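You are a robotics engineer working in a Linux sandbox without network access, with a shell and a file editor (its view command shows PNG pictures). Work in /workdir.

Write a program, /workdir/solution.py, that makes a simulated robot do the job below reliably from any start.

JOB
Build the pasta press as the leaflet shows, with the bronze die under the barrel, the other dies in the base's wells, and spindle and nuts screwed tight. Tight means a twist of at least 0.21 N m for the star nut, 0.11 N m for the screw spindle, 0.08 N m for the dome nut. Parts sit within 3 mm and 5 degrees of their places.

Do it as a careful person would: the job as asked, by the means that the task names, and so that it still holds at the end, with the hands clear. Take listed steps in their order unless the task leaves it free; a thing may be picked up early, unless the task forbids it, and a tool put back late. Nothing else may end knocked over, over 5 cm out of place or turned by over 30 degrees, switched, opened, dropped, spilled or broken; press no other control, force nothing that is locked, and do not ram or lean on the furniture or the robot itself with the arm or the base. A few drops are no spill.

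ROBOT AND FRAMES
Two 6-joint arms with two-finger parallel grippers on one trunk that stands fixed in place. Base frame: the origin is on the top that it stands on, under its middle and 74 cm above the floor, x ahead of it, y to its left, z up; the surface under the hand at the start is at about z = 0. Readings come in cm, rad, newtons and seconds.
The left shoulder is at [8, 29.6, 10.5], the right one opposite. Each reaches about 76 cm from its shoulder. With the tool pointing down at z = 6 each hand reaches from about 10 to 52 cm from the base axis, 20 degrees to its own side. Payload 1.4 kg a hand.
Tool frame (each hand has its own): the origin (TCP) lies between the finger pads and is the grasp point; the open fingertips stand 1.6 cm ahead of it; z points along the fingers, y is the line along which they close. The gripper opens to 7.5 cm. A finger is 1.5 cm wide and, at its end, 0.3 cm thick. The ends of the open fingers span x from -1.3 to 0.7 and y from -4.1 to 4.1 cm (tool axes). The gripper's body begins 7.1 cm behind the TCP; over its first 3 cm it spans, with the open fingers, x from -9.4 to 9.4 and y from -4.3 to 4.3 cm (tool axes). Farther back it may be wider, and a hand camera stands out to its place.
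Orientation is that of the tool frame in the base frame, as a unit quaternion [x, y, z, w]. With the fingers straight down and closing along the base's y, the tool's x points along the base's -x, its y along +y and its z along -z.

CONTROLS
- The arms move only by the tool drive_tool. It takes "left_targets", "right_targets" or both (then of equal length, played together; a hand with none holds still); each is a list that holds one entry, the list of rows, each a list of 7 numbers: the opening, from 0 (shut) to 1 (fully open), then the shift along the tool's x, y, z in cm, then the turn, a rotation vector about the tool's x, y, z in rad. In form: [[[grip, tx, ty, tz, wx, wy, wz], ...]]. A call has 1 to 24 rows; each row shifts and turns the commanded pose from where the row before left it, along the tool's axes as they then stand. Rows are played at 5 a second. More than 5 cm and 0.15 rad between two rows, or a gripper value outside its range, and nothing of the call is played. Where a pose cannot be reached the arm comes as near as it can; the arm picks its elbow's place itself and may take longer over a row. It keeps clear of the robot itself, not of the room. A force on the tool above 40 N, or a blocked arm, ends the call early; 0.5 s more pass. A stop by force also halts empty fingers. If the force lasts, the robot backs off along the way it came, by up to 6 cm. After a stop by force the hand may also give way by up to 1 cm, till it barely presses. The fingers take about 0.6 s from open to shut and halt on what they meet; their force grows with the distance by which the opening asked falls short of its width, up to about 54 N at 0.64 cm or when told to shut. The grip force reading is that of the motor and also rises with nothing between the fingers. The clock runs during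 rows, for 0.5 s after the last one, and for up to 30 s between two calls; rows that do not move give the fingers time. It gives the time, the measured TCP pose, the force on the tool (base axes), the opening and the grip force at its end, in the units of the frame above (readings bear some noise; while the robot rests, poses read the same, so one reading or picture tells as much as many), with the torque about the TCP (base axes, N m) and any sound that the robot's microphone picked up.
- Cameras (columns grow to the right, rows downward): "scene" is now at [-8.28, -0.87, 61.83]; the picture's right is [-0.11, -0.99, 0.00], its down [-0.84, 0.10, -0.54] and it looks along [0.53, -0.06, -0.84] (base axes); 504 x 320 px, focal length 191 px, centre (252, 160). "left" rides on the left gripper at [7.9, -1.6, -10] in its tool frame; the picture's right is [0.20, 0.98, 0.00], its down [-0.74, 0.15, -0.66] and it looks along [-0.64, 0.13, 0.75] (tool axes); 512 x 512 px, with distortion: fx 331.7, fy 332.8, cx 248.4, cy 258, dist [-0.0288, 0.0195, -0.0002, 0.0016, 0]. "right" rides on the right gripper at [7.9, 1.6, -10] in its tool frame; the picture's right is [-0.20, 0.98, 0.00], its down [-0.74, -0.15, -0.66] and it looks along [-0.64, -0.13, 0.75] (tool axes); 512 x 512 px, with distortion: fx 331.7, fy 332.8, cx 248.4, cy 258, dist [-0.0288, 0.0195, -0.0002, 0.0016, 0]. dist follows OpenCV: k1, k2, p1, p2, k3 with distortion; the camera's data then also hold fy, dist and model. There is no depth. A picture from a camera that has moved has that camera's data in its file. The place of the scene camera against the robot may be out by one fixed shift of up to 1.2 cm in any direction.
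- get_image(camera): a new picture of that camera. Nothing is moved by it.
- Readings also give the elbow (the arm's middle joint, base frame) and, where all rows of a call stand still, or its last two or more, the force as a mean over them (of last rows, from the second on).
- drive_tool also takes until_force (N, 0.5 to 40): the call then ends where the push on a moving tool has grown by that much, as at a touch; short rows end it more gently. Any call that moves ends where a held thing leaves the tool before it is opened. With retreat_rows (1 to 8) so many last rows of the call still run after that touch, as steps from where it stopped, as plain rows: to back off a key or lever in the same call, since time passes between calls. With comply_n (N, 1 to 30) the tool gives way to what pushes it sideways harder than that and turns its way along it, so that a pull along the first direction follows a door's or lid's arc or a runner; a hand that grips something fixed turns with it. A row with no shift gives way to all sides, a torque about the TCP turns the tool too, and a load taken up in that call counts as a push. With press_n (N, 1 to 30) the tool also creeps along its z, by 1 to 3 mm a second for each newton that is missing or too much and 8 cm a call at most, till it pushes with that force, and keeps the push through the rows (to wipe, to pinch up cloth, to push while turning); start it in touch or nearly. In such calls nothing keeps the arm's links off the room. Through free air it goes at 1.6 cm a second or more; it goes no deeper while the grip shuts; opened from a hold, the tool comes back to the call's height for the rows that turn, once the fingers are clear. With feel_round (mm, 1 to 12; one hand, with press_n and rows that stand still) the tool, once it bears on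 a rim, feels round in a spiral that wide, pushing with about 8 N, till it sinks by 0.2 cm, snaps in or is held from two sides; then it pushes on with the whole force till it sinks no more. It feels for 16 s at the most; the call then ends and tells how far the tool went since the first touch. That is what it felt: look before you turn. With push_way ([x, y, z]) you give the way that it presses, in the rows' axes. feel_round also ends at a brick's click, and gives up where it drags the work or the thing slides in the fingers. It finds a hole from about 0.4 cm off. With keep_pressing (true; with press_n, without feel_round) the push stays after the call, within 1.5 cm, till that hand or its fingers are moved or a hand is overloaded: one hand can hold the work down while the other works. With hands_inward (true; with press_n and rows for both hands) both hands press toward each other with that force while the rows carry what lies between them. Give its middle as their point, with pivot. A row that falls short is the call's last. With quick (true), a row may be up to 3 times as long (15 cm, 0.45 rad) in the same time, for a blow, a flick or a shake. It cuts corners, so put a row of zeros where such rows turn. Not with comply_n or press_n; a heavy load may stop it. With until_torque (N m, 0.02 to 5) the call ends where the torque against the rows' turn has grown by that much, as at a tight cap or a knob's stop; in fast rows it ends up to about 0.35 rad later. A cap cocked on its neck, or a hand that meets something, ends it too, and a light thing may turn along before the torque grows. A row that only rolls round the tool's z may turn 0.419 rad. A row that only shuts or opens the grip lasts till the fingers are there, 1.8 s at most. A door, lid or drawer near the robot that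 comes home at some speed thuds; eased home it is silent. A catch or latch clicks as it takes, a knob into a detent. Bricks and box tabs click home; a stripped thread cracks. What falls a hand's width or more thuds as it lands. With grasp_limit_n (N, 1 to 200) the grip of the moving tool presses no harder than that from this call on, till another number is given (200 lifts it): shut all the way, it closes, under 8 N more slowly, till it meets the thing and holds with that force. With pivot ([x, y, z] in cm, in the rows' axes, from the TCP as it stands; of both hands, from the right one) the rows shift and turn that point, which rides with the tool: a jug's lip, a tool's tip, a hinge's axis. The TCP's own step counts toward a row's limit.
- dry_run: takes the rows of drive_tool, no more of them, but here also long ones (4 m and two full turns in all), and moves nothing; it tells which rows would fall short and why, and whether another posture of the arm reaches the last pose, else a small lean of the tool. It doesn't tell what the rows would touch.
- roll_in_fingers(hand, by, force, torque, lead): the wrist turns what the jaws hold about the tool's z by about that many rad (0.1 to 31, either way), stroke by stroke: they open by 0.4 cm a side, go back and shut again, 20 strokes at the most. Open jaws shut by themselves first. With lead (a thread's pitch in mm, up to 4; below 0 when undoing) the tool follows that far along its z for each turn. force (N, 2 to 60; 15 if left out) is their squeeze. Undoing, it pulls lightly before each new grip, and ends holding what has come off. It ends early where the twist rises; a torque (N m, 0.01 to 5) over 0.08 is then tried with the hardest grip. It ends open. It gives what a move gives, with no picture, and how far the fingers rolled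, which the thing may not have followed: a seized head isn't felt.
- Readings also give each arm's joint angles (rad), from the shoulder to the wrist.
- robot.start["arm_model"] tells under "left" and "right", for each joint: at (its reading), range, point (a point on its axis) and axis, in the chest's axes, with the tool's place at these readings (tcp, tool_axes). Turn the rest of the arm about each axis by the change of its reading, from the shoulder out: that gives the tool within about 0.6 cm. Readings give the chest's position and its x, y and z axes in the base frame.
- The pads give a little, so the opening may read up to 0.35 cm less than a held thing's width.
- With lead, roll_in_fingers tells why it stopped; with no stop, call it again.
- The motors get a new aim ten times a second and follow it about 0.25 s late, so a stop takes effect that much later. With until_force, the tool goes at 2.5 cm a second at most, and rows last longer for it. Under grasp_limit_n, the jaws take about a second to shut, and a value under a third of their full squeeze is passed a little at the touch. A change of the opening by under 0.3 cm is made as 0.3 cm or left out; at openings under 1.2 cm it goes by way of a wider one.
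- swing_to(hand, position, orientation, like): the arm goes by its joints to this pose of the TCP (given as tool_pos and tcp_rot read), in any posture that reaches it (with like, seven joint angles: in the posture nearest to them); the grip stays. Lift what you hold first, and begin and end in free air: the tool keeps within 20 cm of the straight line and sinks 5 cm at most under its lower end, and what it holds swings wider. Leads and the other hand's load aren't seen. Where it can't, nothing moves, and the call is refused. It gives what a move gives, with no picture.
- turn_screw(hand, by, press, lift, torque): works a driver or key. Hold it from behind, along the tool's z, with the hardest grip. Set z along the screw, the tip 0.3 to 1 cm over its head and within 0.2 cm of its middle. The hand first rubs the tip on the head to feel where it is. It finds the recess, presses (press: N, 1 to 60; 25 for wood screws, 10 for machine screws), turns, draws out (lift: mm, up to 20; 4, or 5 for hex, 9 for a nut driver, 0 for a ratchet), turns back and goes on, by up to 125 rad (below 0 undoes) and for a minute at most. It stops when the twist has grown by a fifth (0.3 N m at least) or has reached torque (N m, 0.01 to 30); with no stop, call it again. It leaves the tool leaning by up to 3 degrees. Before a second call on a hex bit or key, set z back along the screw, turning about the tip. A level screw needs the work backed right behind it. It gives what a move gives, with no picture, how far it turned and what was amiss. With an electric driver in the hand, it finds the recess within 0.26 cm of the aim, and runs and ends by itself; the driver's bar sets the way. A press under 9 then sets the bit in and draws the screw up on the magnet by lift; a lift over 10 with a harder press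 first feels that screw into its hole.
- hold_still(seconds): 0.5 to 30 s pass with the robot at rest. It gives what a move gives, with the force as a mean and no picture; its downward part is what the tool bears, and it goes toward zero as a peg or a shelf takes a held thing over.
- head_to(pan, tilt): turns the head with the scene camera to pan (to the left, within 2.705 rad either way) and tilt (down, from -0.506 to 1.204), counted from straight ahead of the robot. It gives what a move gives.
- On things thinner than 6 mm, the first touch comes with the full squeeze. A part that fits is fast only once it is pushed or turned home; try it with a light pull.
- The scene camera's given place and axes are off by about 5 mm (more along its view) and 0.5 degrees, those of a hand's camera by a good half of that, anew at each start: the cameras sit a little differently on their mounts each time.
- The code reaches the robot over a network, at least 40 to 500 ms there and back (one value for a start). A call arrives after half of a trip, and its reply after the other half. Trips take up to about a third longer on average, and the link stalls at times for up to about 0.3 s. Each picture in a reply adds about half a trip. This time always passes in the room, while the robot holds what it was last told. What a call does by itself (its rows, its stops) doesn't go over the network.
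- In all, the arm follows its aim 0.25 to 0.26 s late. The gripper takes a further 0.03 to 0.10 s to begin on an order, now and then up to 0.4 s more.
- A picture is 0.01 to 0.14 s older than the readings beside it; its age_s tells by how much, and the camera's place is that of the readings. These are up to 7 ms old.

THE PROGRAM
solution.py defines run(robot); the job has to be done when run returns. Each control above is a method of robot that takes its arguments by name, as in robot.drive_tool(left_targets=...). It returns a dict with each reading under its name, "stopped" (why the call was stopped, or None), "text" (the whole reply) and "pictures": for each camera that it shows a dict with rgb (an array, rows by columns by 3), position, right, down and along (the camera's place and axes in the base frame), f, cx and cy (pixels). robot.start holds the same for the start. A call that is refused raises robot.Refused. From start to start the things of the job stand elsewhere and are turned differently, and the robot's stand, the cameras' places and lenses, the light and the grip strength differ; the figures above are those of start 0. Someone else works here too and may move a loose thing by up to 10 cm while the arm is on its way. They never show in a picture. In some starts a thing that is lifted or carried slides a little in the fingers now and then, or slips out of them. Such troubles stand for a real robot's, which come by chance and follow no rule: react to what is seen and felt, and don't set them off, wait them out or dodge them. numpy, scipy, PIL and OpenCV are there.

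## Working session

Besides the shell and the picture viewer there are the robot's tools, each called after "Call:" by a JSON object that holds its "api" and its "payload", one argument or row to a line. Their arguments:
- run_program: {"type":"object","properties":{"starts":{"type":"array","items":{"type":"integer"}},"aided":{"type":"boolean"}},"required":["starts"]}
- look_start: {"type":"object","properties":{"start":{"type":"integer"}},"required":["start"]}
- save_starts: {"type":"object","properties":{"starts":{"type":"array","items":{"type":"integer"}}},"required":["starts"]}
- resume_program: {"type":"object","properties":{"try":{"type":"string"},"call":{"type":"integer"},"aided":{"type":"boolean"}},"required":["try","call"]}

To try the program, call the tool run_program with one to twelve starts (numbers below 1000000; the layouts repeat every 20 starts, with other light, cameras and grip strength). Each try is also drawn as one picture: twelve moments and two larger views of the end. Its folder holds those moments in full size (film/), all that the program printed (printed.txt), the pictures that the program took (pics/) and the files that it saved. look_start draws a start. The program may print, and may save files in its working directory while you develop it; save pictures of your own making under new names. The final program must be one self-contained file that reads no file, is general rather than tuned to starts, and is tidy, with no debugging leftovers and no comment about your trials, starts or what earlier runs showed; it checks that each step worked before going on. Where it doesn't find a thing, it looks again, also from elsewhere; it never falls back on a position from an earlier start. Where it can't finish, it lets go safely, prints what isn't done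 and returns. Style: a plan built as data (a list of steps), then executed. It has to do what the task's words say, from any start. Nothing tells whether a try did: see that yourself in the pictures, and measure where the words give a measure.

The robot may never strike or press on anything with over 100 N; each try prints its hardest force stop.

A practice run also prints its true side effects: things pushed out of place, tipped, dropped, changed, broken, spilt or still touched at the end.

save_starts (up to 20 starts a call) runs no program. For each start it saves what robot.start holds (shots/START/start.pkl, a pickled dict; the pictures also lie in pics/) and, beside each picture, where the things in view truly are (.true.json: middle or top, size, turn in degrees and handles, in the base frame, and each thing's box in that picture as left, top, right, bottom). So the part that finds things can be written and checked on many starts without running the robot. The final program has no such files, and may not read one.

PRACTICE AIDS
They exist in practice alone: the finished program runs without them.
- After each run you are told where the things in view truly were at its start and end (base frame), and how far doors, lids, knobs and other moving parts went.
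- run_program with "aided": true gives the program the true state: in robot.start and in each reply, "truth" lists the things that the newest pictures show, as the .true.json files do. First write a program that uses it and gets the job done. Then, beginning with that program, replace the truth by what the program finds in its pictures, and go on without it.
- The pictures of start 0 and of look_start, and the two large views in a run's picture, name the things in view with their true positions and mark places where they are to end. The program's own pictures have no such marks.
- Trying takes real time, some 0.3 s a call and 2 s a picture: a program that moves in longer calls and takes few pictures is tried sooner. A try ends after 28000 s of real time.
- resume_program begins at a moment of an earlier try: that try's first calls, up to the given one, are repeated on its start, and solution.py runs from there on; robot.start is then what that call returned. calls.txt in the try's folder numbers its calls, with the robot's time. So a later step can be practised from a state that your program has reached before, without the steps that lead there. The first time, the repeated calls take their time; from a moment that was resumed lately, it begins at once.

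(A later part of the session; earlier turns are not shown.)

```bash
cd /workdir; (python3 dev/oracle.py "[0,2,3,4,5,6,7,8,9]" > tmp/w/oracle_all_a.txt 2>&1 &) ; cat src/10_geometry.py src/20_parts.py src/25_plan.py src/40_belief.py
```

```text
"""Builds the pasta press of the leaflet with two arms and their cameras.

Every part is a model of simple solids whose edges are fitted to the pictures.
One Kalman filter holds the places of the parts and the errors of arms and
cameras. PLAN lists the leaflet's steps; Job carries them out and checks each.
Lengths are in cm and angles in rad, save where a name or text says degrees.
"""
from collections import namedtuple
from dataclasses import dataclass
from functools import cached_property
from itertools import islice

import cv2
import numpy as np
from scipy.sparse.csgraph import dijkstra
from scipy.spatial import ConvexHull
from scipy.spatial.distance import cdist
from scipy.spatial.transform import Rotation


class Trouble(Exception):
    """Something did not go as it should."""


class Blocked(Trouble):
    """There is no free way for an arm."""


class Halted(Trouble):
    """The robot ended a move early."""


log = print  # DEBUG


# ---------------------------------------------------------------- poses

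def rx(angle):
    c, s = np.cos(angle), np.sin(angle)
    return np.array([[1, 0, 0], [0, c, -s], [0, s, c]])


def ry(angle):
    c, s = np.cos(angle), np.sin(angle)
    return np.array([[c, 0, s], [0, 1, 0], [-s, 0, c]])


def rz(angle):
    c, s = np.cos(angle), np.sin(angle)
    return np.array([[c, -s, 0], [s, c, 0], [0, 0, 1]])


def pose(rotation, point):
    T = np.eye(4)
    T[:3, :3], T[:3, 3] = rotation, point
    return T


def shift(x=0.0, y=0.0, z=0.0):
    return pose(np.eye(3), (x, y, z))


def upright(x=0.0, y=0.0, z=0.0, yaw=0.0):
    return pose(rz(yaw), (x, y, z))


def yaw_of(T):
    return np.arctan2(T[1, 0] - T[0, 1], T[0, 0] + T[1, 1])


def inv(T):
    return pose(T[:3, :3].T, -T[:3, :3].T @ T[:3, 3])


def apply(T, points):
    return np.asarray(points) @ T[:3, :3].T + T[:3, 3]


def norm(vectors):
    return np.sqrt(np.einsum('...i,...i', vectors, vectors))


def skew(vectors):
    """The matrices that take the cross product with these vectors."""
    return np.cross(np.eye(3), np.asarray(vectors)[..., None, :])


def nudge(T, move, pivot):
    """T after a shift and a turn about pivot, both along the world's axes."""
    turn = Rotation.from_rotvec(move[3:]).as_matrix()
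    return pose(turn @ T[:3, :3], turn @ (T[:3, 3] - pivot) + pivot + move[:3])


def twist(T):
    """The shift and the rotation vector of a pose."""
    return np.concatenate([T[:3, 3], Rotation.from_matrix(T[:3, :3]).as_rotvec()])


def lever(T, point):
    """Turns a small move along the axes of T into the move of a point that rides with T."""
    J = np.kron(np.eye(2), T[:3, :3])
    J[:3, 3:] = -skew(point - T[:3, 3]) @ T[:3, :3]
    return J


DOWN = np.diag([-1.0, 1.0, -1.0])


def aim(point, azimuth, tilt):
    """A tool pose whose fingers close on the level and lean forward from straight down (degrees)."""
    return pose(rz(np.radians(azimuth)) @ ry(-np.radians(tilt)) @ DOWN, point)


# ---------------------------------------------------------------- solids

# Upright solids. A box has half-sides a and b; the round forms have an outer
# radius a and an inner radius b. A mark is only a circle drawn on a top face.
Solid = namedtuple('Solid', 'form x y a b z0 z1')


def box(a, b, z0, z1, x=0.0, y=0.0):
    return Solid('box', x, y, a, b, z0, z1)


def tube(radius, z0, z1, bore=0.0, x=0.0, y=0.0, form='tube'):
    return Solid(form, x, y, radius, bore, z0, z1)


def mark(radius, z, x=0.0, y=0.0):
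    return Solid('mark', x, y, radius, 0.0, z, z)


def distance(solid, points):
    """Signed distance of points from a solid."""
    x, y, z = points[..., 0] - solid.x, points[..., 1] - solid.y, points[..., 2]
    if solid.form == 'box':
        x, y = np.abs(x) - solid.a, np.abs(y) - solid.b
        side = np.hypot(np.maximum(x, 0), np.maximum(y, 0)) + np.minimum(np.maximum(x, y), 0)
    else:
        r = np.hypot(x, y)
        side = np.maximum(r - solid.a, solid.b - r) if solid.b else r - solid.a
    end = np.maximum(solid.z0 - z, z - solid.z1)
    return np.hypot(np.maximum(side, 0), np.maximum(end, 0)) + np.minimum(np.maximum(side, end), 0)


class Obstacles:
    """Many upright solids, each given with a pose, whose distances are reckoned at one go."""

    def __init__(self, placed):
        rows = []
        for T, s in placed:
            x, y, z = apply(T, [s.x, s.y, 0])
            sides = (s.a, s.b, 0, -np.inf) if s.form == 'box' else (0, 0, s.a, s.b or -np.inf)
            rows.append((x, y, np.cos(yaw_of(T)), np.sin(yaw_of(T)), *sides, z + s.z0, z + s.z1))
        self.table = np.array(rows, np.float32).T[:, :, None]

    def gaps(self, balls, which=slice(None)):
        """The distance of each solid (rows) from each ball (columns: x, y, z and radius)."""
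        x, y, cos, sin, a, b, radius, bore, z0, z1 = self.table[:, which]
        u, v, z, margin = balls.T.astype(np.float32)
        u, v = np.abs(cos * (u - x) + sin * (v - y)) - a, np.abs(cos * (v - y) - sin * (u - x)) - b
        out = np.sqrt(np.maximum(u, 0) ** 2 + np.maximum(v, 0) ** 2)
        side = np.maximum(out - radius + np.minimum(np.maximum(u, v), 0), bore - out)
        end = np.maximum(z0 - z, z - z1)
        inside = np.minimum(np.maximum(side, end), 0)
        return np.sqrt(np.maximum(side, 0) ** 2 + np.maximum(end, 0) ** 2) + inside - margin


def hides(solid, points, eye, shrink=0.02):
    """Which points a solid hides from an eye."""
    way = eye - points
    way[np.abs(way) < 1e-9] = 1e-9
    start = points - [solid.x, solid.y, 0]

    def slab(axis, low, high):
        s, t = (low - start[:, axis]) / way[:, axis], (high - start[:, axis]) / way[:, axis]
        return np.minimum(s, t), np.maximum(s, t)

    def cylinder(radius):
        a, b = (way[:, :2] ** 2).sum(1), (start[:, :2] * way[:, :2]).sum(1)
        root = np.sqrt(np.maximum(b * b - a * ((start[:, :2] ** 2).sum(1) - radius ** 2), 0))
        return (-b - root) / a, (-b + root) / a

    a, b = solid.a - shrink, solid.b - shrink
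    enter, leave = slab(2, solid.z0 + shrink, solid.z1 - shrink)
    for s, t in [(0, 1)] + ([slab(0, -a, a), slab(1, -b, b)] if solid.form == 'box' else [cylinder(a)]):
        enter, leave = np.maximum(enter, s), np.minimum(leave, t)
    if solid.form == 'box' or not solid.b:
        return enter < leave
    s, t = cylinder(solid.b + shrink)
    return (enter < leave) & ((s > enter) | (t < leave))


def lattice(corners, step):
    """Points over the faces of a block, given by its corners as a 2 x 2 x 2 x 3 array."""
    counts = [int(np.ceil(norm(np.diff(corners, axis=k)).max() / step)) + 1 for k in range(3)]
    grid = np.stack(np.meshgrid(*[np.linspace(0, 1, n) for n in counts]), -1).reshape(-1, 3)
    grid = grid[((grid == 0) | (grid == 1)).any(1)]
    weights = np.stack([1 - grid, grid], 2)
    return np.einsum('ni,nj,nk,ijkc->nc', weights[:, 0], weights[:, 1], weights[:, 2], corners)


def ring(count):
    """Unit vectors evenly round the z axis."""
    angles = np.arange(count) * 2 * np.pi / count
    return np.column_stack([np.cos(angles), np.sin(angles), 0 * angles])


def skin(shape):
    """Points about a centimetre apart over the sides of a shape."""
    points = []
    for s in shape:
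        if s.form == 'box':
            corners = [[[[s.x + a, s.y + b, z] for a in (-s.a, s.a)] for b in (-s.b, s.b)] for z in (s.z0, s.z1)]
            points.append(lattice(np.array(corners), 1.5))
        elif s.form != 'mark':
            for z in np.linspace(s.z0, s.z1, 2 + int((s.z1 - s.z0) / 1.5)):
                points.append(ring(4 + int(4 * s.a)) * s.a + [s.x, s.y, z])
    return np.concatenate(points)


# ---------------------------------------------------------------- the parts

@dataclass(frozen=True, eq=False)
class Kind:
    """A kind of thing. Its frame lies in the middle of its underside."""
    shape: tuple
    fold: int = 0       # how often it repeats in a full turn; 0 if it is round
    colour: str = ''
    width: float = 0.0  # between the fingers
    tips: float = 0.0   # height of the fingertips over its underside, when it is held
    tilts: tuple = ()   # of the tool, in degrees, the best first
    grips: tuple = ((0.0, 0.0, 0.0),)  # x, y and the tool's azimuth in degrees
    lines: tuple = ()   # what shows of it, where its shape only keeps room for it
    stands: bool = True  # on the bare table

    @cached_property
    def core(self):
        """Points at which its colour is read."""
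        if self.lines:
            return np.concatenate([np.linspace(a, b, 8)[1:-1] for a, b in np.linspace(SHEET[:2], SHEET[:1:-1], 7)[1:-1]])
        s = self.shape[0]
        size = [0.75 * s.a, 0.75 * s.b, 0] if s.form == 'box' else (s.a + s.b) / 2 if s.b else 0.7 * s.a
        return ring(12) * size + [s.x, s.y, 0.3 * s.z0 + 0.7 * s.z1]

    @cached_property
    def skin(self):
        return skin(self.shape)

    @cached_property
    def height(self):
        return max(s.z1 for s in self.shape)

    @cached_property
    def size(self):
        return round(np.hypot(self.radius, self.height / 2))

    @cached_property
    def radius(self):
        return max(np.hypot(abs(s.x) + s.a, abs(s.y) + s.b) if s.form == 'box' else np.hypot(s.x, s.y) + s.a
                   for s in self.shape)


BOTH = (1, -1)
ROD, ROD_TOP = 6.2, 21.6
WELL_X, WELL_Y = -7.5, 3.6
DIE = (tube(2.38, 0, 1.33),)
SHEET = ((0, 21, 0), (0, -21, 0), (15.2, -21, 25.8), (15.2, 21, 25.8))  # the corners of the leaning leaflet

# The square root of the light that a colour gives back, against that of the table.
TINTS = {'red': (0.77, 0.24, 0.17), 'brass': (0.7, 0.55, 0.22), 'bronze': (0.78, 0.5, 0.19), 'steel': (0.83, 0.75, 0.65),
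         'white': (1.17, 1.18, 1.18), 'black': (0.27, 0.26, 0.26), 'wood': (0.84, 0.68, 0.49), 'paper': (1.0, 1.0, 1.0)}


def ears(height):
    """The two rounded ends that go over the rods."""
    return tuple(solid for s in BOTH for solid in (tube(1.5, 0, height, y=s * ROD), mark(0.46, height, y=s * ROD)))


KINDS = {
    # The base's frame lies between its rods, with x toward its back.
    'base': Kind((box(7.7, 8.45, 0.35, 1.78, x=-3.0),)
                 + tuple(tube(0.4, 1.78, ROD_TOP - 0.15, y=s * ROD) for s in BOTH)
                 + tuple(tube(2.88, 1.78, 2.2, 2.52, WELL_X, s * WELL_Y) for s in BOTH), 1, 'red'),
    # The rack's frame lies in the middle of its row of pillars.
    'rack': Kind((box(5.7, 10.75, 0.05, 0.8, x=-3.5), tube(1.5, 0.8, 3.8, x=-6.5, y=-5.5),
                  box(1.75, 0.5, 0.8, 1.6, -6.2, 8.25), box(1.75, 0.5, 0.8, 1.6, -6.2, 2.75)), 1, 'wood'),
    'white die': Kind(DIE, 0, 'white', 4.8, 0.4, (20, 30, 10, 40, 0)),
    'steel die': Kind(DIE, 0, 'steel', 4.8, 0.4, (20, 30, 10, 40, 0)),
    'bronze die': Kind(DIE, 0, 'bronze', 4.8, 0.6, (30, 40, 20, 45, 10, 0)),
    'short pillar': Kind((tube(1.0, 0, 5.5, 0.44),), 0, 'steel', 2.0, 3.8, (62, 60, 58, 35, 20, 5)),
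    'long pillar': Kind((tube(1.0, 0, 9.5, 0.44),), 0, 'steel', 2.0, 5.2, (55, 60, 50, 40, 30)),
    # The plate is pinched by the wall of its ring, so that the hand stays in front of the rods.
    'die plate': Kind((tube(3.56, 0, 1.4, 2.47), tube(2.5, 0, 0.85, 2.0))
                      + tuple(box(1.5, 1.6, 0, 1.4, y=s * 4.6) for s in BOTH) + ears(1.4),
                      2, 'red', 1.56, 0.25, (45, 40, 47, 30, 15, 0),
                      tuple((-2.78 * np.sin(np.radians(a)), s * 2.78 * np.cos(np.radians(a)), s * a)
                            for a in (40, 48) for s in BOTH)),
    'barrel': Kind((tube(2.82, 0, 6.2, 2.5),), 0, 'brass', 5.7, 3.2, (45, 50, 55, 35, 20)),
    'piston': Kind((tube(2.38, 0, 1.9), tube(0.85, 1.9, 5.0)), 0, 'white', 1.7, 3.5, (30, 35, 25, 40)),
    'crosshead': Kind((box(1.5, ROD, 0, 1.6), tube(1.97, 0, 1.6), tube(1.48, 1.6, 2.1, 0.76)) + ears(1.6),
                      2, 'red', 3.9, 0.35, (42, 47, 35, 20, 10, 0),
                      ((0.0, 0.0, 90.0), (0.0, 0.0, 78.0), (0.0, 0.0, 102.0), (0.0, -4.0, 90.0), (0.0, 4.0, 90.0))),
    'washer': Kind((tube(1.17, 0, 0.4, 0.46),), 0, 'brass', 2.4, -0.35, (35, 40, 30, 45)),
    'star nut': Kind((tube(1.33, 0.66, 2.0, 0.43), tube(0.92, 0, 0.66))
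                     + tuple(tube(0.53, 0.66, 2.0, x=x, y=y) for y, x, _ in 1.13 * ring(6)),
                     6, 'black', 2.9, 0.55, (35, 40, 30, 45, 20, 10, 0), ((0.0, 0.0, 30.0),)),
    'spindle': Kind((tube(1.6, 5.55, 8.4), tube(0.42, 0, 0.4), tube(0.58, 0.4, 5.55), tube(0.48, 8.4, 10.65),
                     tube(0.3, 10.65, 11.9)), 0, 'steel', 3.2, 5.7, (50, 55, 45, 60), stands=False),
    'wheel': Kind((tube(4.5, 0, 0.95, 3.48, form='torus'), tube(1.2, 0, 2.4, 0.5)),
                  0, 'black', 2.4, 1.1, (47, 44, 50, 35, 20, 10)),
    'dome nut': Kind((tube(1.26, 0, 1.1), tube(1.15, 1.1, 2.05, form='dome')),
                     0, 'brass', 2.5, 0.25, (45, 42, 35, 20, 10)),
    'leaflet': Kind(tuple(box(8.5 - 0.95 * k, 21, 3.25 * k, 3.25 * (k + 1), x=8 + 0.95 * k) for k in range(8)), 1, 'paper',
                    lines=tuple(Solid('line', *p, *q) for p, q in zip(SHEET, SHEET[1:] + SHEET[:1]))),
}

ON_TABLE = ('leaflet', 'rack', 'base', 'die plate', 'crosshead', 'wheel', 'barrel', 'piston',
            'white die', 'steel die', 'bronze die', 'star nut', 'star nut', 'dome nut')
# What stands on the rack: kind and place.
RACK = (('long pillar', 0, 8.25, 0.8), ('short pillar', 0, 2.75, 0.8),
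        ('long pillar', 0, -2.75, 0.8), ('short pillar', 0, -8.25, 0.8),
        ('washer', -6.2, 8.25, 1.6), ('washer', -6.2, 2.75, 1.6), ('spindle', -6.5, -5.5, 0.8))

# The robot's own fixed parts: the camera's mast and the feet of the arms.
STAND = (tube(5.2, 0, 1.5), tube(4, 0, 10, x=-1.5), tube(5, 10, 28, x=-7)) + tuple(
    solid for s in BOTH for solid in (box(3.7, 10.1, 0, 0.6, 6, s * 30), box(3.7, 3.7, 0, 7, 6, s * 30),
                                      tube(4.8, 7, 14, x=6, y=s * 30)))


# ---------------------------------------------------------------- the leaflet

@dataclass(frozen=True)
class Step:
    part: str
    onto: str           # the thing in whose frame the seat is given
    seat: tuple
    entry: float        # how far above its seat the part meets what guides it
    short: float = 0.0  # how far above its seat it is let go, or its thread takes
    pitch: float = 0.0  # of that thread
    tight: float = 0.0  # the twist that it is to have, N m

    @property
    def heights(self):
        """Heights above the seat at which the hand has to be free."""
        return np.linspace(self.short, self.entry + 1.5, 2 + int(self.entry / 3))


PLAN = [
    Step('white die', 'base', (WELL_X, WELL_Y, 1.8), 0.4, short=0.35),
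    Step('steel die', 'base', (WELL_X, -WELL_Y, 1.8), 0.4, short=0.35),
    Step('short pillar', 'base', (0, -ROD, 1.8), 19.8),
    Step('short pillar', 'base', (0, ROD, 1.8), 19.8),
    Step('die plate', 'base', (0, 0, 7.3), 14.3),
    Step('bronze die', 'die plate', (0, 0, 0.85), 0.55, short=0.2),
    Step('barrel', 'base', (0, 0, 8.7), 0.85),
    Step('piston', 'barrel', (0, 0, 0.85), 5.35, short=0.4),
    Step('long pillar', 'base', (0, -ROD, 8.7), 12.9),
    Step('long pillar', 'base', (0, ROD, 8.7), 12.9),
    Step('crosshead', 'base', (0, 0, 18.2), 3.4),
    Step('washer', 'base', (0, -ROD, 19.8), 1.8, short=0.6),
    Step('washer', 'base', (0, ROD, 19.8), 1.8, short=0.6),
    Step('star nut', 'base', (0, -ROD, 20.2), 1.4, short=0.7, pitch=0.125, tight=0.21),
    Step('star nut', 'base', (0, ROD, 20.2), 1.4, short=0.7, pitch=0.125, tight=0.21),
    Step('spindle', 'crosshead', (0, 0, -3.35), 5.45, short=1.08, pitch=0.175, tight=0.11),
    Step('wheel', 'spindle', (0, 0, 8.4), 3.5),
    Step('dome nut', 'spindle', (0, 0, 10.8), 1.05, short=0.85, pitch=0.1, tight=0.08),
]


# ---------------------------------------------------------------- what the robot believes

class Belief:
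    """The joint covariance of all errors. Each owner holds six of them and takes their corrections."""

    def __init__(self):
        self.covariance, self.owners = np.zeros((0, 0)), []

    def admit(self, owner):
        self.owners.append(owner)
        self.covariance = np.pad(self.covariance, (0, 6))
        return slice(len(self.covariance) - 6, len(self.covariance))

    def loosen(self, slot, spread, keep=1.0):
        """Scales a slot's errors by keep and adds new ones, given as six deviations or a 6 x 6 factor."""
        spread = np.diag(spread) if np.ndim(spread) == 1 else spread
        self.covariance[slot] *= keep
        self.covariance[:, slot] *= keep
        self.covariance[slot, slot] += spread @ spread.T

    def spread(self, jacobian, noise=0.0):
        """A 6 x k factor of the covariance of a move."""
        scale = np.array([1, 1, 1, 10, 10, 10])
        values, axes = np.linalg.eigh((jacobian @ self.covariance @ jacobian.T + noise) * scale * scale[:, None])
        real = values > 1e-8
        return axes[:, real] * np.sqrt(values[real]) / scale[:, None]

    def update(self, jacobian, spread, fit):
        gain = self.covariance @ jacobian.T @ np.linalg.pinv(spread).T
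        self.covariance -= gain @ (np.eye(len(fit.z)) - np.linalg.inv(fit.information)) @ gain.T
        self.covariance = (self.covariance + self.covariance.T) / 2
        for owner, error in zip(self.owners, (gain @ fit.z).reshape(-1, 6)):
            owner.correct(error)


class Frame:
    """An uncertain pose, relative to a parent (a frame or an arm) or to the table."""

    def __init__(self, belief, parent, relative, spread):
        self.belief, self.slot = belief, belief.admit(self)
        self.put(parent, relative, spread)

    def put(self, parent, relative, spread):
        self.parent, self.relative = parent, relative
        self.belief.loosen(self.slot, spread, keep=0.0)

    def loosen(self, spread):
        self.belief.loosen(self.slot, spread)

    @property
    def pose(self):
        return self.relative if self.parent is None else self.parent.pose @ self.relative

    def jacobian(self, point):
        """How a point that rides with this frame moves with all errors."""
        J = np.zeros((6, len(self.belief.covariance))) if self.parent is None else self.parent.jacobian(point)
        J[:, self.slot] += lever(self.pose, point)
        return J

    def correct(self, error):
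        self.relative = self.relative @ pose(Rotation.from_rotvec(error[3:]).as_matrix(), error[:3])


class Offsets:
    """Uncertain errors of an arm's six joint readings."""

    def __init__(self, belief, spread):
        self.values, self.slot = np.zeros(6), belief.admit(self)
        belief.loosen(self.slot, spread)

    def correct(self, error):
        self.values = self.values + error


class Thing(Frame):
    def __init__(self, belief, name):
        self.name, self.lost, self.mounted = name, True, False
        self.home = None  # the parent that it was taken from, and its pose there
        super().__init__(belief, None, np.eye(4), np.zeros(6))

    @property
    def kind(self):
        return KINDS[self.name]

    @property
    def middle(self):
        return apply(self.pose, [0, 0, self.kind.height / 2])

    @property
    def root(self):
        """The thing at the bottom of the pile that this one is in."""
        return self.parent.root if isinstance(self.parent, Thing) else self


def standing(kind, place, turn=0.1, height=0.02):
    """The spread of a thing that stands upright."""
    return np.diag([place, place, height, 0, 0, turn if kind.fold else 0])
```

```bash
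cd /workdir; cat src/50_arm.py src/70_planner.py
```

```text
# ---------------------------------------------------------------- an arm

SIDES = {'left': -1, 'right': 1}
JOINT_LOW = np.array([-2.583, -1.536, 0.4, -1.536, 0.035, -2.059])
JOINT_HIGH = np.array([3.019, 2.059, 3.054, 1.536, 3.107, 2.059])
UPPER_ARM, FOREARM, WRIST, HAND = 26.4, np.array([24.5, 0, 6]), 7.4, np.array([4.4, 0, 16.63])
FULL_WIDTH = 7.5

LAG = np.array([6.8, 7.7, 5.0, 10.2, 11.0, 10.9]) * 1e-3    # by which friction holds a joint behind its command
LOAD_LAG = np.array([0, 0.57, 0.36, 0.87, 1.8, 0]) * 1e-3   # the same, for each cm of the hand's lever on the joint
DROOP = np.array([0, 0.12, 0.15, -0.15, 0.7, 0]) * 1e-3     # by which a joint yields, for each cm of that lever
BACKLASH = np.array([2.8, 0.8, 0.3, 0.2, 1.5, 0.8]) * 1e-3  # by which a link trails its motor
SAG = np.array([0, 5, 6, 2, 0, 0]) * 1e-3
OFFSET_SPREAD = np.array([12, 10, 10, 25, 30, 25]) * 1e-3
DRIFT_SPREAD = np.full(6, 4e-3)                       # the part of the offsets that changes with posture


def cut_block(near, far):
    return np.array([[[[x, y, z] for x in (front, back)] for y in (0, thick)] for z, front, back, thick in (near, far)])


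# Cuts through a finger: z along the tool, x of its front and back, and its thickness.
FINGER_CUTS = ((1.55, 0.68, -0.7, 0.3), (-1.5, 0.85, -2.8, 0.65), (-4.4, 0.87, -4.9, 1.9),
               (-5.8, 0.9, -9.0, 2.6), (-7.1, 0.9, -9.4, 2.6))
FINGER_BLOCKS = [cut_block(a, b) for a, b in zip(FINGER_CUTS, FINGER_CUTS[1:])]
RAIL_BLOCK = cut_block((-5.9, 0.9, -9.2, 8.6), (-9.3, 0.5, -9.2, 8.6)) - [0, 4.3, 0]
FINGER_PLANES = [np.unique(ConvexHull(b.reshape(-1, 3)).equations.round(6), axis=0) for b in FINGER_BLOCKS]
RAIL_PLANES = np.unique(ConvexHull(RAIL_BLOCK.reshape(-1, 3)).equations.round(6), axis=0)
FINGER_POINTS = np.concatenate([lattice(b, step) for b, step in zip(FINGER_BLOCKS, (0.8, 1.2, 1.5, 1.5))])
RAIL_POINTS = lattice(RAIL_BLOCK, 1.3)
# The right hand's motor, camera stalk and camera, as balls (x, y, z, radius); the left hand mirrors it.
HAND_BALLS = np.array([[-4.4, 0, z, 3.0] for z in (-10, -12, -14, -16.5)] + [[-8.5, 0, -11, 1.8]]
                      + [[x, 0.12 * (x + 4.4), -11.5, 0.9] for x in np.arange(-1, 8, 1.2)] + [[8.7, 1.7, -10.9, 1.8]])
# Balls that hold the open fingers and their rail, to keep the two hands apart.
COARSE_BALLS = np.array([[x, y, -6.5, 3.6] for x in (-1.8, -6.5) for y in (-3.4, 3.4)]
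                        + [[x, s * 4.2, z, r] for s in BOTH for x, z, r in ((-1.5, -2.5, 2.4), (-0.3, 0.3, 1.5))])
# Balls along the links: weights of the shoulder, elbow, wrist, heel and the heel's axis, then the radius.
LINK_BALLS = np.array([[1 - t, t, 0, 0, 0, 4.0] for t in np.linspace(0, 1, 8)]
                      + [[0, 1 - t, t, 0, 0, 4.2] for t in np.linspace(0, 1, 9)]
                      + [[0, 0, 0.5, 0.5, 0, 3.6], [0, 0, 0, 1, 0, 3.6], [0, 0, 0, 1, 5, 3.4], [0, 0, 0, 1, 7, 3.4]])
ALLOWANCE = 0.04  # for the arm's errors, per cm from the grasp point
# The edges of the open fingers that the hand's own camera sees, for the near and the far finger.
FINGER_EDGES = {1: ((0.28, 0.67, 2.1), (-0.76, -2.58, -4.16)), -1: ((0.29, 0.6, 2.03), (-0.56, -2.86, -5.21))}


def chain(side, q):
    """The tool's pose, and a point on and the direction of each joint's axis."""
    turn = rz(side * q[0])
    foot = np.array([6, -30 * side, 10.5])
    shoulder = foot + 2 * turn[:, 0]
    elbow = shoulder + UPPER_ARM * (turn @ ry(q[1]))[:, 2]
    wrist = elbow + turn @ ry(q[1] + q[2] - np.pi / 2) @ FOREARM
    link = turn @ ry(q[1] + q[2] + q[3] - np.pi)
    heel = wrist - WRIST * link[:, 2]
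    R = link @ rx(-side * (q[4] - np.pi / 2)) @ rz(-side * q[5]) @ DOWN
    axes = np.array([[0, 0, side], turn[:, 1], turn[:, 1], turn[:, 1], -side * link[:, 0], side * R[:, 2]])
    return pose(R, heel + R @ HAND), np.array([foot, shoulder, elbow, wrist, heel, heel]), axes


def joints_for(side, T):
    """The joint angles that give a tool pose, or None if it lies too far away."""
    x, y, z = T[:3, 3] - T[:3, :3] @ HAND - [6, -30 * side, 10.5]
    turn = np.arctan2(y, x)
    M = rz(-turn) @ T[:3, :3] @ DOWN
    pitch = np.arctan2(M[0, 2], M[2, 2])
    r, z = np.hypot(x, y) - 2 + WRIST * np.sin(pitch), z + WRIST * np.cos(pitch)
    forearm = norm(FOREARM)
    cosine = (r * r + z * z - UPPER_ARM ** 2 - forearm ** 2) / (2 * UPPER_ARM * forearm)
    if abs(cosine) > 1:
        return None
    bend = np.arccos(cosine)
    shoulder = np.arctan2(r, z) - np.arctan2(forearm * np.sin(bend), UPPER_ARM + forearm * cosine)
    elbow = bend + np.arctan2(FOREARM[2], FOREARM[0])
    return np.array([side * turn, shoulder, elbow, pitch + np.pi - shoulder - elbow,
                     side * np.arcsin(np.clip(M[1, 2], -1, 1)) + np.pi / 2, -side * np.arctan2(M[1, 0], M[1, 1])])


def friction(side, q):
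    """How far each joint stays behind a moving command, and how far weight pulls it off."""
    T, points, axes = chain(side, q)
    levers = (np.cross(apply(T, [-4.4, 0, -11]) - points, [0, 0, -1]) * axes).sum(1)
    levers[1] = (levers[1] + UPPER_ARM * np.sin(q[1])) / 2
    return LAG + LOAD_LAG * np.abs(levers), DROOP * levers


def leeway(q):
    """How far the joints are from their limits."""
    return -1.0 if q is None else min((q - JOINT_LOW).min(), (JOINT_HIGH - q).min())


def sweep(change):
    """About how far a change of the joints moves the arm's fastest point."""
    return norm(change * [55, 55, 45, 32, 26, 14])


def carry(T, balls):
    return np.column_stack([apply(T, balls[:, :3]), balls[:, 3]])


def between(a, b):
    """The least distance between two sets of balls."""
    return (cdist(a[:, :3], b[:, :3]) - a[:, 3:] - b[:, 3]).min()


class Body(namedtuple('Body', 'links coarse fine')):
    def gaps(self, obstacles):
        """The room from the table and from each obstacle, up to 4 cm."""
        links = obstacles.gaps(self.links[4:]).min(1)
        hand = obstacles.gaps(self.coarse).min(1)
        close = hand < 3
        hand[close] = obstacles.gaps(self.fine, close).min(1)
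        table = min((balls[:, 2] - balls[:, 3]).min() for balls in (self.links[4:], self.fine))
        return np.append(table, np.minimum(links, hand)).clip(max=4)

    def apart(self, other):
        return between(np.vstack(self[:2]), np.vstack(other[:2]))

    @property
    def elbow_room(self):
        """The room between the hand and its own upper arm."""
        return between(self.links[:7], np.vstack([self.links[len(LINK_BALLS):], self.coarse])) + 1


def behind(planes, points, eye, grow):
    """Which points a convex block hides from an eye."""
    depth = -(points @ planes[:, :3].T + planes[:, 3] - grow)
    rate = (eye - points) @ planes[:, :3].T + 1e-12
    enter = np.where(rate < 0, depth / rate, 0).max(1)
    return np.maximum(enter, 0) < np.where(rate > 0, depth / rate, 1).min(1)


class Arm:
    """An arm: its state as read, its true pose as believed, and its moves."""

    def __init__(self, robot, belief, name):
        self.robot, self.belief, self.name, self.side = robot, belief, name, SIDES[name]
        self.foot = shift(6, -30 * self.side, 10.5)
        self.mount = Frame(belief, None, self.foot @ pose(ry(-0.01), (0, 0, -0.25)), [0.5, 0.3, 0.25, 0.006, 0.008, 0.003])
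        self.offsets, self.drift = Offsets(belief, OFFSET_SPREAD), Offsets(belief, DRIFT_SPREAD)
        self.command = self.read_pose(robot.start)
        self.q = joints_for(self.side, self.command)
        self.goal = self.q.copy()
        self.heading = np.zeros(6)  # -1 to 1: the way that each joint moved last
        self.trim = np.zeros(6)     # added to the commands
        self.adrift = False
        self.width, self.grip, self.load = robot.start[name + '_grip_width'], 1.0, None
        self.force = self.torque = np.zeros(3)
        self.rest = joints_for(self.side, aim((22, -42 * self.side, 26), -30 * self.side, 40))
        self.calibrations = 0
        self.lens = inv(self.command) @ camera_pose(robot.start['pictures'][name])
        self.camera = Frame(belief, self, self.lens, [0.3, 0.3, 0.3, 0.005, 0.005, 0.005])

    # The model.

    def read_pose(self, reply):
        return pose(Rotation.from_quat(reply[self.name + '_tcp_rot']).as_matrix(), reply[self.name + '_tool_pos'])

    def note_pose(self, T):
        q = joints_for(self.side, T)
        keep = np.exp(-norm(q - self.q) / 0.8)
        self.drift.values = keep * self.drift.values
        self.belief.loosen(self.drift.slot, DRIFT_SPREAD * np.sqrt(1 - keep ** 2), keep)
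        self.q = q

    def note(self, reply):
        self.note_pose(self.read_pose(reply))
        self.width = reply[self.name + '_grip_width']
        self.force, self.torque = reply[self.name + '_force'], reply[self.name + '_wrist_torque']

    @property
    def error(self):
        return self.offsets.values + self.drift.values + SAG - BACKLASH * self.heading

    def chain(self, q):
        T, points, axes = chain(self.side, q + self.error)
        move = self.mount.relative @ inv(self.foot)
        return move @ T, apply(move, points), axes @ move[:3, :3].T

    @property
    def pose(self):
        return self.chain(self.q)[0]

    def jacobian(self, point):
        _, points, axes = self.chain(self.q)
        J = self.mount.jacobian(point)
        J[:, self.offsets.slot] = J[:, self.drift.slot] = np.hstack([np.cross(axes, point - points), axes]).T
        return J

    def solve(self, T):
        """The joint readings at which the tool truly has this pose, or None."""
        q = joints_for(self.side, self.foot @ inv(self.mount.relative) @ T)
        q = None if q is None else q - self.error
        return q if leeway(q) > 0.02 else None

    def reach(self, T):
        q = self.solve(T)
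        if q is None:
            raise Trouble(f'the {self.name} arm cannot reach that far')
        return q

    def finger_edges(self):
        lines = []
        for near, (thickness, back) in FINGER_EDGES.items():
            def at(x, y, z):
                return x, (y + self.width / 2) * near * self.side, z
            outer = [at(x, y, z) for x, y, z in zip((0.65, 0.85, 0.85), thickness, (1.46, -1.48, -4.9))]
            inner = [at(0.65, 0, 1.46)] + [at(x, 0, z) for x, z in zip(back, (1.46, -1.48, -4.9))]
            path = outer[::-1] + inner
            lines += [Solid('line', *p, *q) for p, q in zip(path, path[1:])]
        return lines

    def link_balls(self, q):
        """The tool's pose, and balls for the upper arm, the forearm, the wrist and the hand's motor and camera."""
        T, points, axes = self.chain(q)
        links = LINK_BALLS[:, :5] @ np.vstack([points[1:5], -self.side * axes[4]])
        return T, np.vstack([np.column_stack([links, LINK_BALLS[:, 5]]), carry(T, HAND_BALLS * [1, self.side, 1, 1])])

    def body(self, q, width, loaded=True):
        """Balls round the arm and its load, and fine ones for the fingers and the load alone."""
        T, links = self.link_balls(q)
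        coarse, fine = [COARSE_BALLS], [(FINGER_POINTS + [0, width / 2, 0]) * [1, s, 1] for s in BOTH] + [RAIL_POINTS]
        if self.load and loaded:
            fine.append(apply(self.load.relative, self.load.kind.skin))
            coarse.append(np.insert(fine[-1][::3], 3, 1.0, 1))
        fine = np.vstack(fine)
        links[:, 3] += np.minimum(ALLOWANCE * norm(links[:, :3] - T[:3, 3]), 1.0)
        return Body(links, carry(T, np.vstack(coarse)), carry(T, np.column_stack([fine, ALLOWANCE * norm(fine)])))

    def hides(self, points, eye, q=None, width=None, grow=0.08):
        """Which points the arm hides from an eye."""
        T, balls = self.link_balls(self.q if q is None else q)
        local, seen_from = apply(inv(T), points), apply(inv(T), eye)
        hidden = behind(RAIL_PLANES, local, seen_from, 2 * grow)
        half = [0, (self.width if width is None else width) / 2, 0]
        for s in BOTH:
            for planes in FINGER_PLANES:
                hidden |= behind(planes, local * [1, s, 1] - half, seen_from * [1, s, 1] - half, grow)
        if norm(seen_from - self.lens[:3, 3]) < 3:
            balls = balls[:len(LINK_BALLS) - 7]
        way, to_balls = points - eye, balls[:, :3] - eye
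        part = np.clip(way @ to_balls.T / (way ** 2).sum(1)[:, None], 0, 1)
        return hidden | (norm(part[..., None] * way[:, None] - to_balls) < balls[:, 3]).any(1)

    # The moves.

    def lead(self, q):
        """The command that brings the joints to these readings."""
        lag, droop = friction(self.side, q)
        return q + self.heading * lag - droop + self.trim

    def row(self, T):
        """The row that takes the command to a pose, rounded as the robot plays it."""
        step = twist(inv(self.command) @ T)
        step = np.append(step[:3].round(2), step[3:].round(4))
        self.command = self.command @ pose(Rotation.from_rotvec(step[3:]).as_matrix(), step[:3])
        return [float(self.grip)] + step.tolist()

    def follow(self, path, grips=None, **options):
        """Moves through joint readings, about one a row, each command leading by what friction holds back."""
        rows, at = [], joints_for(self.side, self.command)
        for q, self.grip in zip(path, grips or [self.grip] * len(path)):
            self.heading = np.clip(self.heading + (q - self.goal) / 0.001, -1, 1)
            self.goal = q
            lead = np.clip(self.lead(q), JOINT_LOW + 0.002, JOINT_HIGH - 0.002)
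            step = twist(inv(self.command) @ chain(self.side, lead)[0])
            count = max(norm(step[:3]) / 4.6, norm(step[3:]) / (0.3 if options.get('quick') else 0.14))
            rows += [self.row(chain(self.side, part)[0]) for part in np.linspace(at, lead, int(count) + 2)[1:]]
            at = lead
        for first in range(0, len(rows), 24):
            reply = self.robot.drive_tool(**{self.name + '_targets': [rows[first:first + 24]]}, **options)
            self.note(reply)
            if reply['stopped'] or any('out of reach' in key for key in reply):
                self.command, self.goal = self.read_pose(reply), self.q.copy()
                self.heading, self.trim, self.adrift = np.zeros(6), np.zeros(6), True
                raise Halted(f"the {self.name} arm {reply['stopped'] or 'fell short'}")
        return reply

    def realign(self):
        """Sets the command anew, which a stop has left known only roughly."""
        T = chain(self.side, self.lead(self.goal))[0]
        position, orientation = T[:3, 3].round(2), Rotation.from_matrix(T[:3, :3]).as_quat().round(4)
        self.note(self.robot.swing_to(hand=self.name, position=position.tolist(), orientation=orientation.tolist(),
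                                      like=np.insert(self.goal, 2, 0).tolist()))
        self.command, self.adrift = pose(Rotation.from_quat(orientation).as_matrix(), position), False

    def set_width(self, width):
        return self.follow([self.goal] * 2, [width / FULL_WIDTH] * 2)

    def paced(self, waypoints, pace=lambda q: 2.0):
        """Readings along straight lines in joint space, at most pace(q) apart, easing into ends and corners."""
        corners = [self.goal]
        for q in waypoints:
            corners += list(np.linspace(corners[-1], q, int(sweep(q - corners[-1]) / 1.5) + 2)[1:])
        corners = np.array(corners)[np.append(True, sweep(np.diff(corners, axis=0)) > 1e-6)]
        if len(corners) < 3:
            return corners[-1:]
        steps = sweep(np.diff(corners, axis=0))
        bends = sweep(np.diff(np.diff(corners, axis=0) / steps[:, None], axis=0))
        speeds = [0.4] + [min(pace(q), 1.5 / (bend + 0.1)) for q, bend in zip(corners[1:], bends)] + [0.4]
        marks = np.append(0, np.cumsum(steps))
        speeds = np.sqrt((np.square(speeds) + 2.0 * np.abs(marks[:, None] - marks)).min(1))
        times = np.append(0, np.cumsum(2 * steps / (speeds[1:] + speeds[:-1])))
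        rows = np.linspace(0, times[-1], int(times[-1]) + 2)[1:]
        return np.column_stack([np.interp(rows, times, joint) for joint in corners.T])

    def line(self, T, step=1.0):
        """Joint readings along the straight line from the goal to a tool pose."""
        start = self.chain(self.goal)[0]
        move = twist(inv(start) @ T)
        count = int(max(norm(move[:3]), 20 * norm(move[3:])) / step) + 1
        return [self.reach(start @ pose(Rotation.from_rotvec(move[3:] * t).as_matrix(), move[:3] * t))
                for t in np.linspace(0, 1, count + 1)[1:]]

    def slide(self, T, step=1.0, **options):
        """Moves the tool along a straight line, step cm a row."""
        path = self.line(T, step)
        return self.follow(path + path[-1:], **options)

    def move(self, x=0.0, y=0.0, z=0.0, step=1.0, **options):
        """Shifts the goal along the world's axes."""
        return self.slide(shift(x, y, z) @ self.chain(self.goal)[0], step, **options)

    def approach(self, T, tolerance):
        """Comes to a pose with every joint moving as it must to go on downward.

        Friction then holds each joint back alike each time, so that what is missed can be trimmed away.
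        """
        q, onward = self.reach(T), self.reach(shift(z=-0.5) @ T)
        heading = np.where(onward >= q, 1.0, -1.0)
        back = (onward - q) * 0.6 + 0.9 * heading * friction(self.side, q)[0]
        q = q + BACKLASH * (heading - self.heading)
        for gain in (0.75, 0.5, 0.4):
            self.follow([q - back * share for share in (1, 1, 1, 0.7, 0.45, 0.25, 0.1, 0, 0)])
            self.trim = self.trim + gain * (q - self.q)
            miss = self.pose[:3, 3] - T[:3, 3]
            log('   approach', 10 * miss)  # DEBUG
            if norm(miss / tolerance) < 1:
                break

    def wiggle(self, radius):
        """Circles round the goal, out to a radius and back."""
        T = self.chain(self.goal)[0]
        sizes = radius * np.sin(np.linspace(0.3, np.pi, 22))
        self.follow([self.reach(shift(*size * way) @ T) for size, way in zip(sizes, np.tile(ring(7), (4, 1)))])

    def rise(self):
        """Lifts the hand straight out of whatever stands round it, leaning it as the height demands."""
        T, _, axes = chain(self.side, self.goal)
        self.follow(self.paced([joints_for(self.side, nudge(T, np.append([0, 0, lift], -lean * axes[1]), T[:3, 3]))
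                                for lift, lean in ((3, 0.09), (9, 0.45), (12, 0.62))]))


# ---------------------------------------------------------------- choosing grasps

# hold is the tool's pose in the thing's frame; turn is the thing's turn at the place where it goes,
# and swing is how far it can be screwed in from there.
Grasp = namedtuple('Grasp', 'cost arm hold turn swing')
# A stroke turns a thing clockwise, by size, from the turn start.
Stroke = namedtuple('Stroke', 'arm hold start size')
TURNING = 0.9  # the room beside a thing for each finger, as the hand swings back round it
TURNS = np.radians(np.arange(0, 360, 10))


def hold_for(kind, tilt, grip):
    height = kind.tips + 0.65 * np.cos(np.radians(tilt)) + 0.68 * np.sin(np.radians(tilt))
    return aim((*grip[:2], height), grip[2], tilt) @ inv(PAD)


def lift_for(thing):
    """How far above its grasp a hand first comes to a thing."""
    return 2.0 if thing.root.name == 'base' else max(5.0, thing.kind.height - thing.kind.tips + 1.5)


def opening(kind, room):
    return min(FULL_WIDTH, kind.width + 2 * room)


class Planner:
    """Finds the arm and the grasp by which a thing gets from where it is to a place."""

    def __init__(self, world):
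        self.world = world

    def strain(self, arm, tool, heights, width, obstacles, limit=np.inf):
        """How awkward a tool pose is at these heights above it; infinite if it cannot be had."""
        readings = [arm.solve(shift(z=height) @ tool) for height in heights]
        least = min(leeway(q) for q in readings)
        if least < 0.06:
            return np.inf
        cost = np.exp(-least / 0.1) + 0.25 * (readings[0][4] - np.pi / 2) ** 2 + 0.05 * readings[0][5] ** 2
        crowding = 0.0
        for q in readings:
            if cost + crowding >= limit:
                return np.inf
            body = arm.body(q, width, loaded=False)
            gaps = body.gaps(obstacles)
            if gaps.min() < 0.03 or body.elbow_room < 0.5:
                return np.inf
            crowding = max(crowding, 1.2 * np.exp(-gaps[1:] / 0.45).sum())
        return cost + crowding

    def best_turn(self, arm, place, hold, turns, heights, width, obstacles):
        """The least strain of a hold over some turns of a place about its own axis, and that turn."""
        best = (np.inf, 0.0)
        for turn in turns:
            tool = place @ upright(yaw=turn) @ hold
            best = min(best, (self.strain(arm, tool, heights, width, obstacles, best[0]), turn))
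        return best

    def swing(self, arm, place, hold, heights, width, obstacles):
        """The widest range of turns through which a hold can screw a thing: its start and its size."""
        free = [self.strain(arm, place @ upright(yaw=turn) @ hold, heights, width, obstacles, 2.4) < 2.4
                for turn in TURNS]
        runs = [(np.roll(free, -k - 1)[::-1].tolist() + [False]).index(False) for k in range(len(TURNS))]
        return TURNS[np.argmax(runs)], (max(runs) - 1) * TURNS[1]

    def stroke(self, thing, place, heights, at_hand):
        """The best way to screw a thing that stands on its thread, if need be with the arm that is not at hand."""
        kind, obstacles, strokes = thing.kind, self.world.obstacles([thing]), []
        for arm in self.world.arms:
            for tilt in (40, 50, 60, 30, 70):
                hold = hold_for(kind, tilt, kind.grips[0])
                strokes.append(Stroke(arm, hold, *self.swing(arm, place, hold, heights, opening(kind, TURNING), obstacles)))
        best = max(strokes, key=lambda stroke: min(stroke.size, 2.1) + 0.25 * (stroke.arm is at_hand))
        if best.size < 0.3:
            raise Trouble(f'no hand can turn the {thing.name}')
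        return best

    def direct(self, thing, source, place, heights, screwed=False):
        """The best grasp that takes a thing at source and lowers it to place from these heights, or None."""
        kind, obstacles = thing.kind, self.world.obstacles([thing])
        turns = TURNS[::len(TURNS) // kind.fold] if kind.fold else TURNS
        best, size = Grasp(np.inf, None, None, None, None), 0.0
        off_table = shift(z=max(0.12 - kind.tips - source[2, 3], 0))
        for rank, tilt in enumerate(kind.tilts):
            for arm in self.world.arms:
                for grip in kind.grips:
                    hold = off_table @ hold_for(kind, tilt, grip)
                    cost = 0.12 * rank + 0.6 * abs(grip[1]) * (kind.width > 3)
                    if cost < best.cost:
                        strain, taken = self.best_turn(arm, source, hold, turns, (0, lift_for(thing)),
                                                       opening(kind, 0.8), obstacles)
                        cost += strain
                    if cost >= best.cost:
                        continue
                    if screwed:
                        put, size = self.swing(arm, place, hold, heights, opening(kind, 0.4), obstacles)
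                        cost += 1.5 / size if size > 0.6 else np.inf
                    else:
                        strain, put = self.best_turn(arm, place, hold, turns if kind.fold == 2 else TURNS, heights,
                                                     opening(kind, 0.4), obstacles)
                        cost += strain
                    if cost < best.cost:
                        best = Grasp(cost, arm, upright(yaw=taken) @ hold, put - taken, size)
        return best if best.arm else None

    def free_spots(self, thing):
        """Places on the table, in front of and beside the press, with room round them; the best first."""
        base, obstacles = self.world.the('base').pose, self.world.obstacles([thing])
        spots = apply(base, [(x, y, 0) for x in range(-24, 5, 4) for y in range(-30, 31, 4)])
        room = obstacles.gaps(np.insert(spots + [0, 0, 0.5], 3, thing.kind.radius, 1)).min(0)
        worth = np.minimum(room, 7) - 0.3 * norm(spots - [24, 0, 0])
        return [spots[k] for k in np.argsort(-worth) if room[k] > 1.5]

    def staged(self, thing, place, heights, screwed):
        """A grasp that puts a thing down where another one can take it on to place, and that spot."""
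        best, least = (None, None), np.inf
        for spot in self.free_spots(thing)[:14]:
            for yaw in TURNS[:18:3] if thing.kind.fold == 2 else [0.0]:
                stage = upright(*spot, yaw)
                second = self.direct(thing, stage, place, heights, screwed)
                first = second and second.cost < least and self.direct(thing, thing.pose, stage, (0, 5))
                if first and first.cost + second.cost < least:
                    best, least = (first, stage), first.cost + second.cost
            if least < 3:
                break
        return best

    def choose(self, step, things, place):
        """One of these things, a grasp, and the spot on the table by way of which it has to go, if any."""
        plans = [(thing, self.direct(thing, thing.pose, place, step.heights, step.pitch > 0), None) for thing in things]
        if not any(grasp for _, grasp, _ in plans):
            plans = [(thing, *self.staged(thing, place, step.heights, step.pitch > 0)) for thing in things
                     if thing.kind.stands and thing.root.name != 'base']
        if not any(grasp for _, grasp, _ in plans):
            raise Trouble(f'no hand can bring the {step.part} to its place' if things else f'the {step.part} is missing')
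        return min((plan for plan in plans if plan[1]), key=lambda plan: plan[1].cost)

    def spot_for(self, arm):
        """A pose on the table to which a hand can bring what it holds."""
        thing, obstacles = arm.load, self.world.obstacles()
        for spot in self.free_spots(thing):
            strain, turn = self.best_turn(arm, shift(*spot), inv(thing.relative), TURNS, (0.6, 3),
                                          opening(thing.kind, 0.4), obstacles)
            if strain < 2.4:
                return upright(*spot, turn)
        raise Trouble(f'no place to put the {thing.name} down')
```

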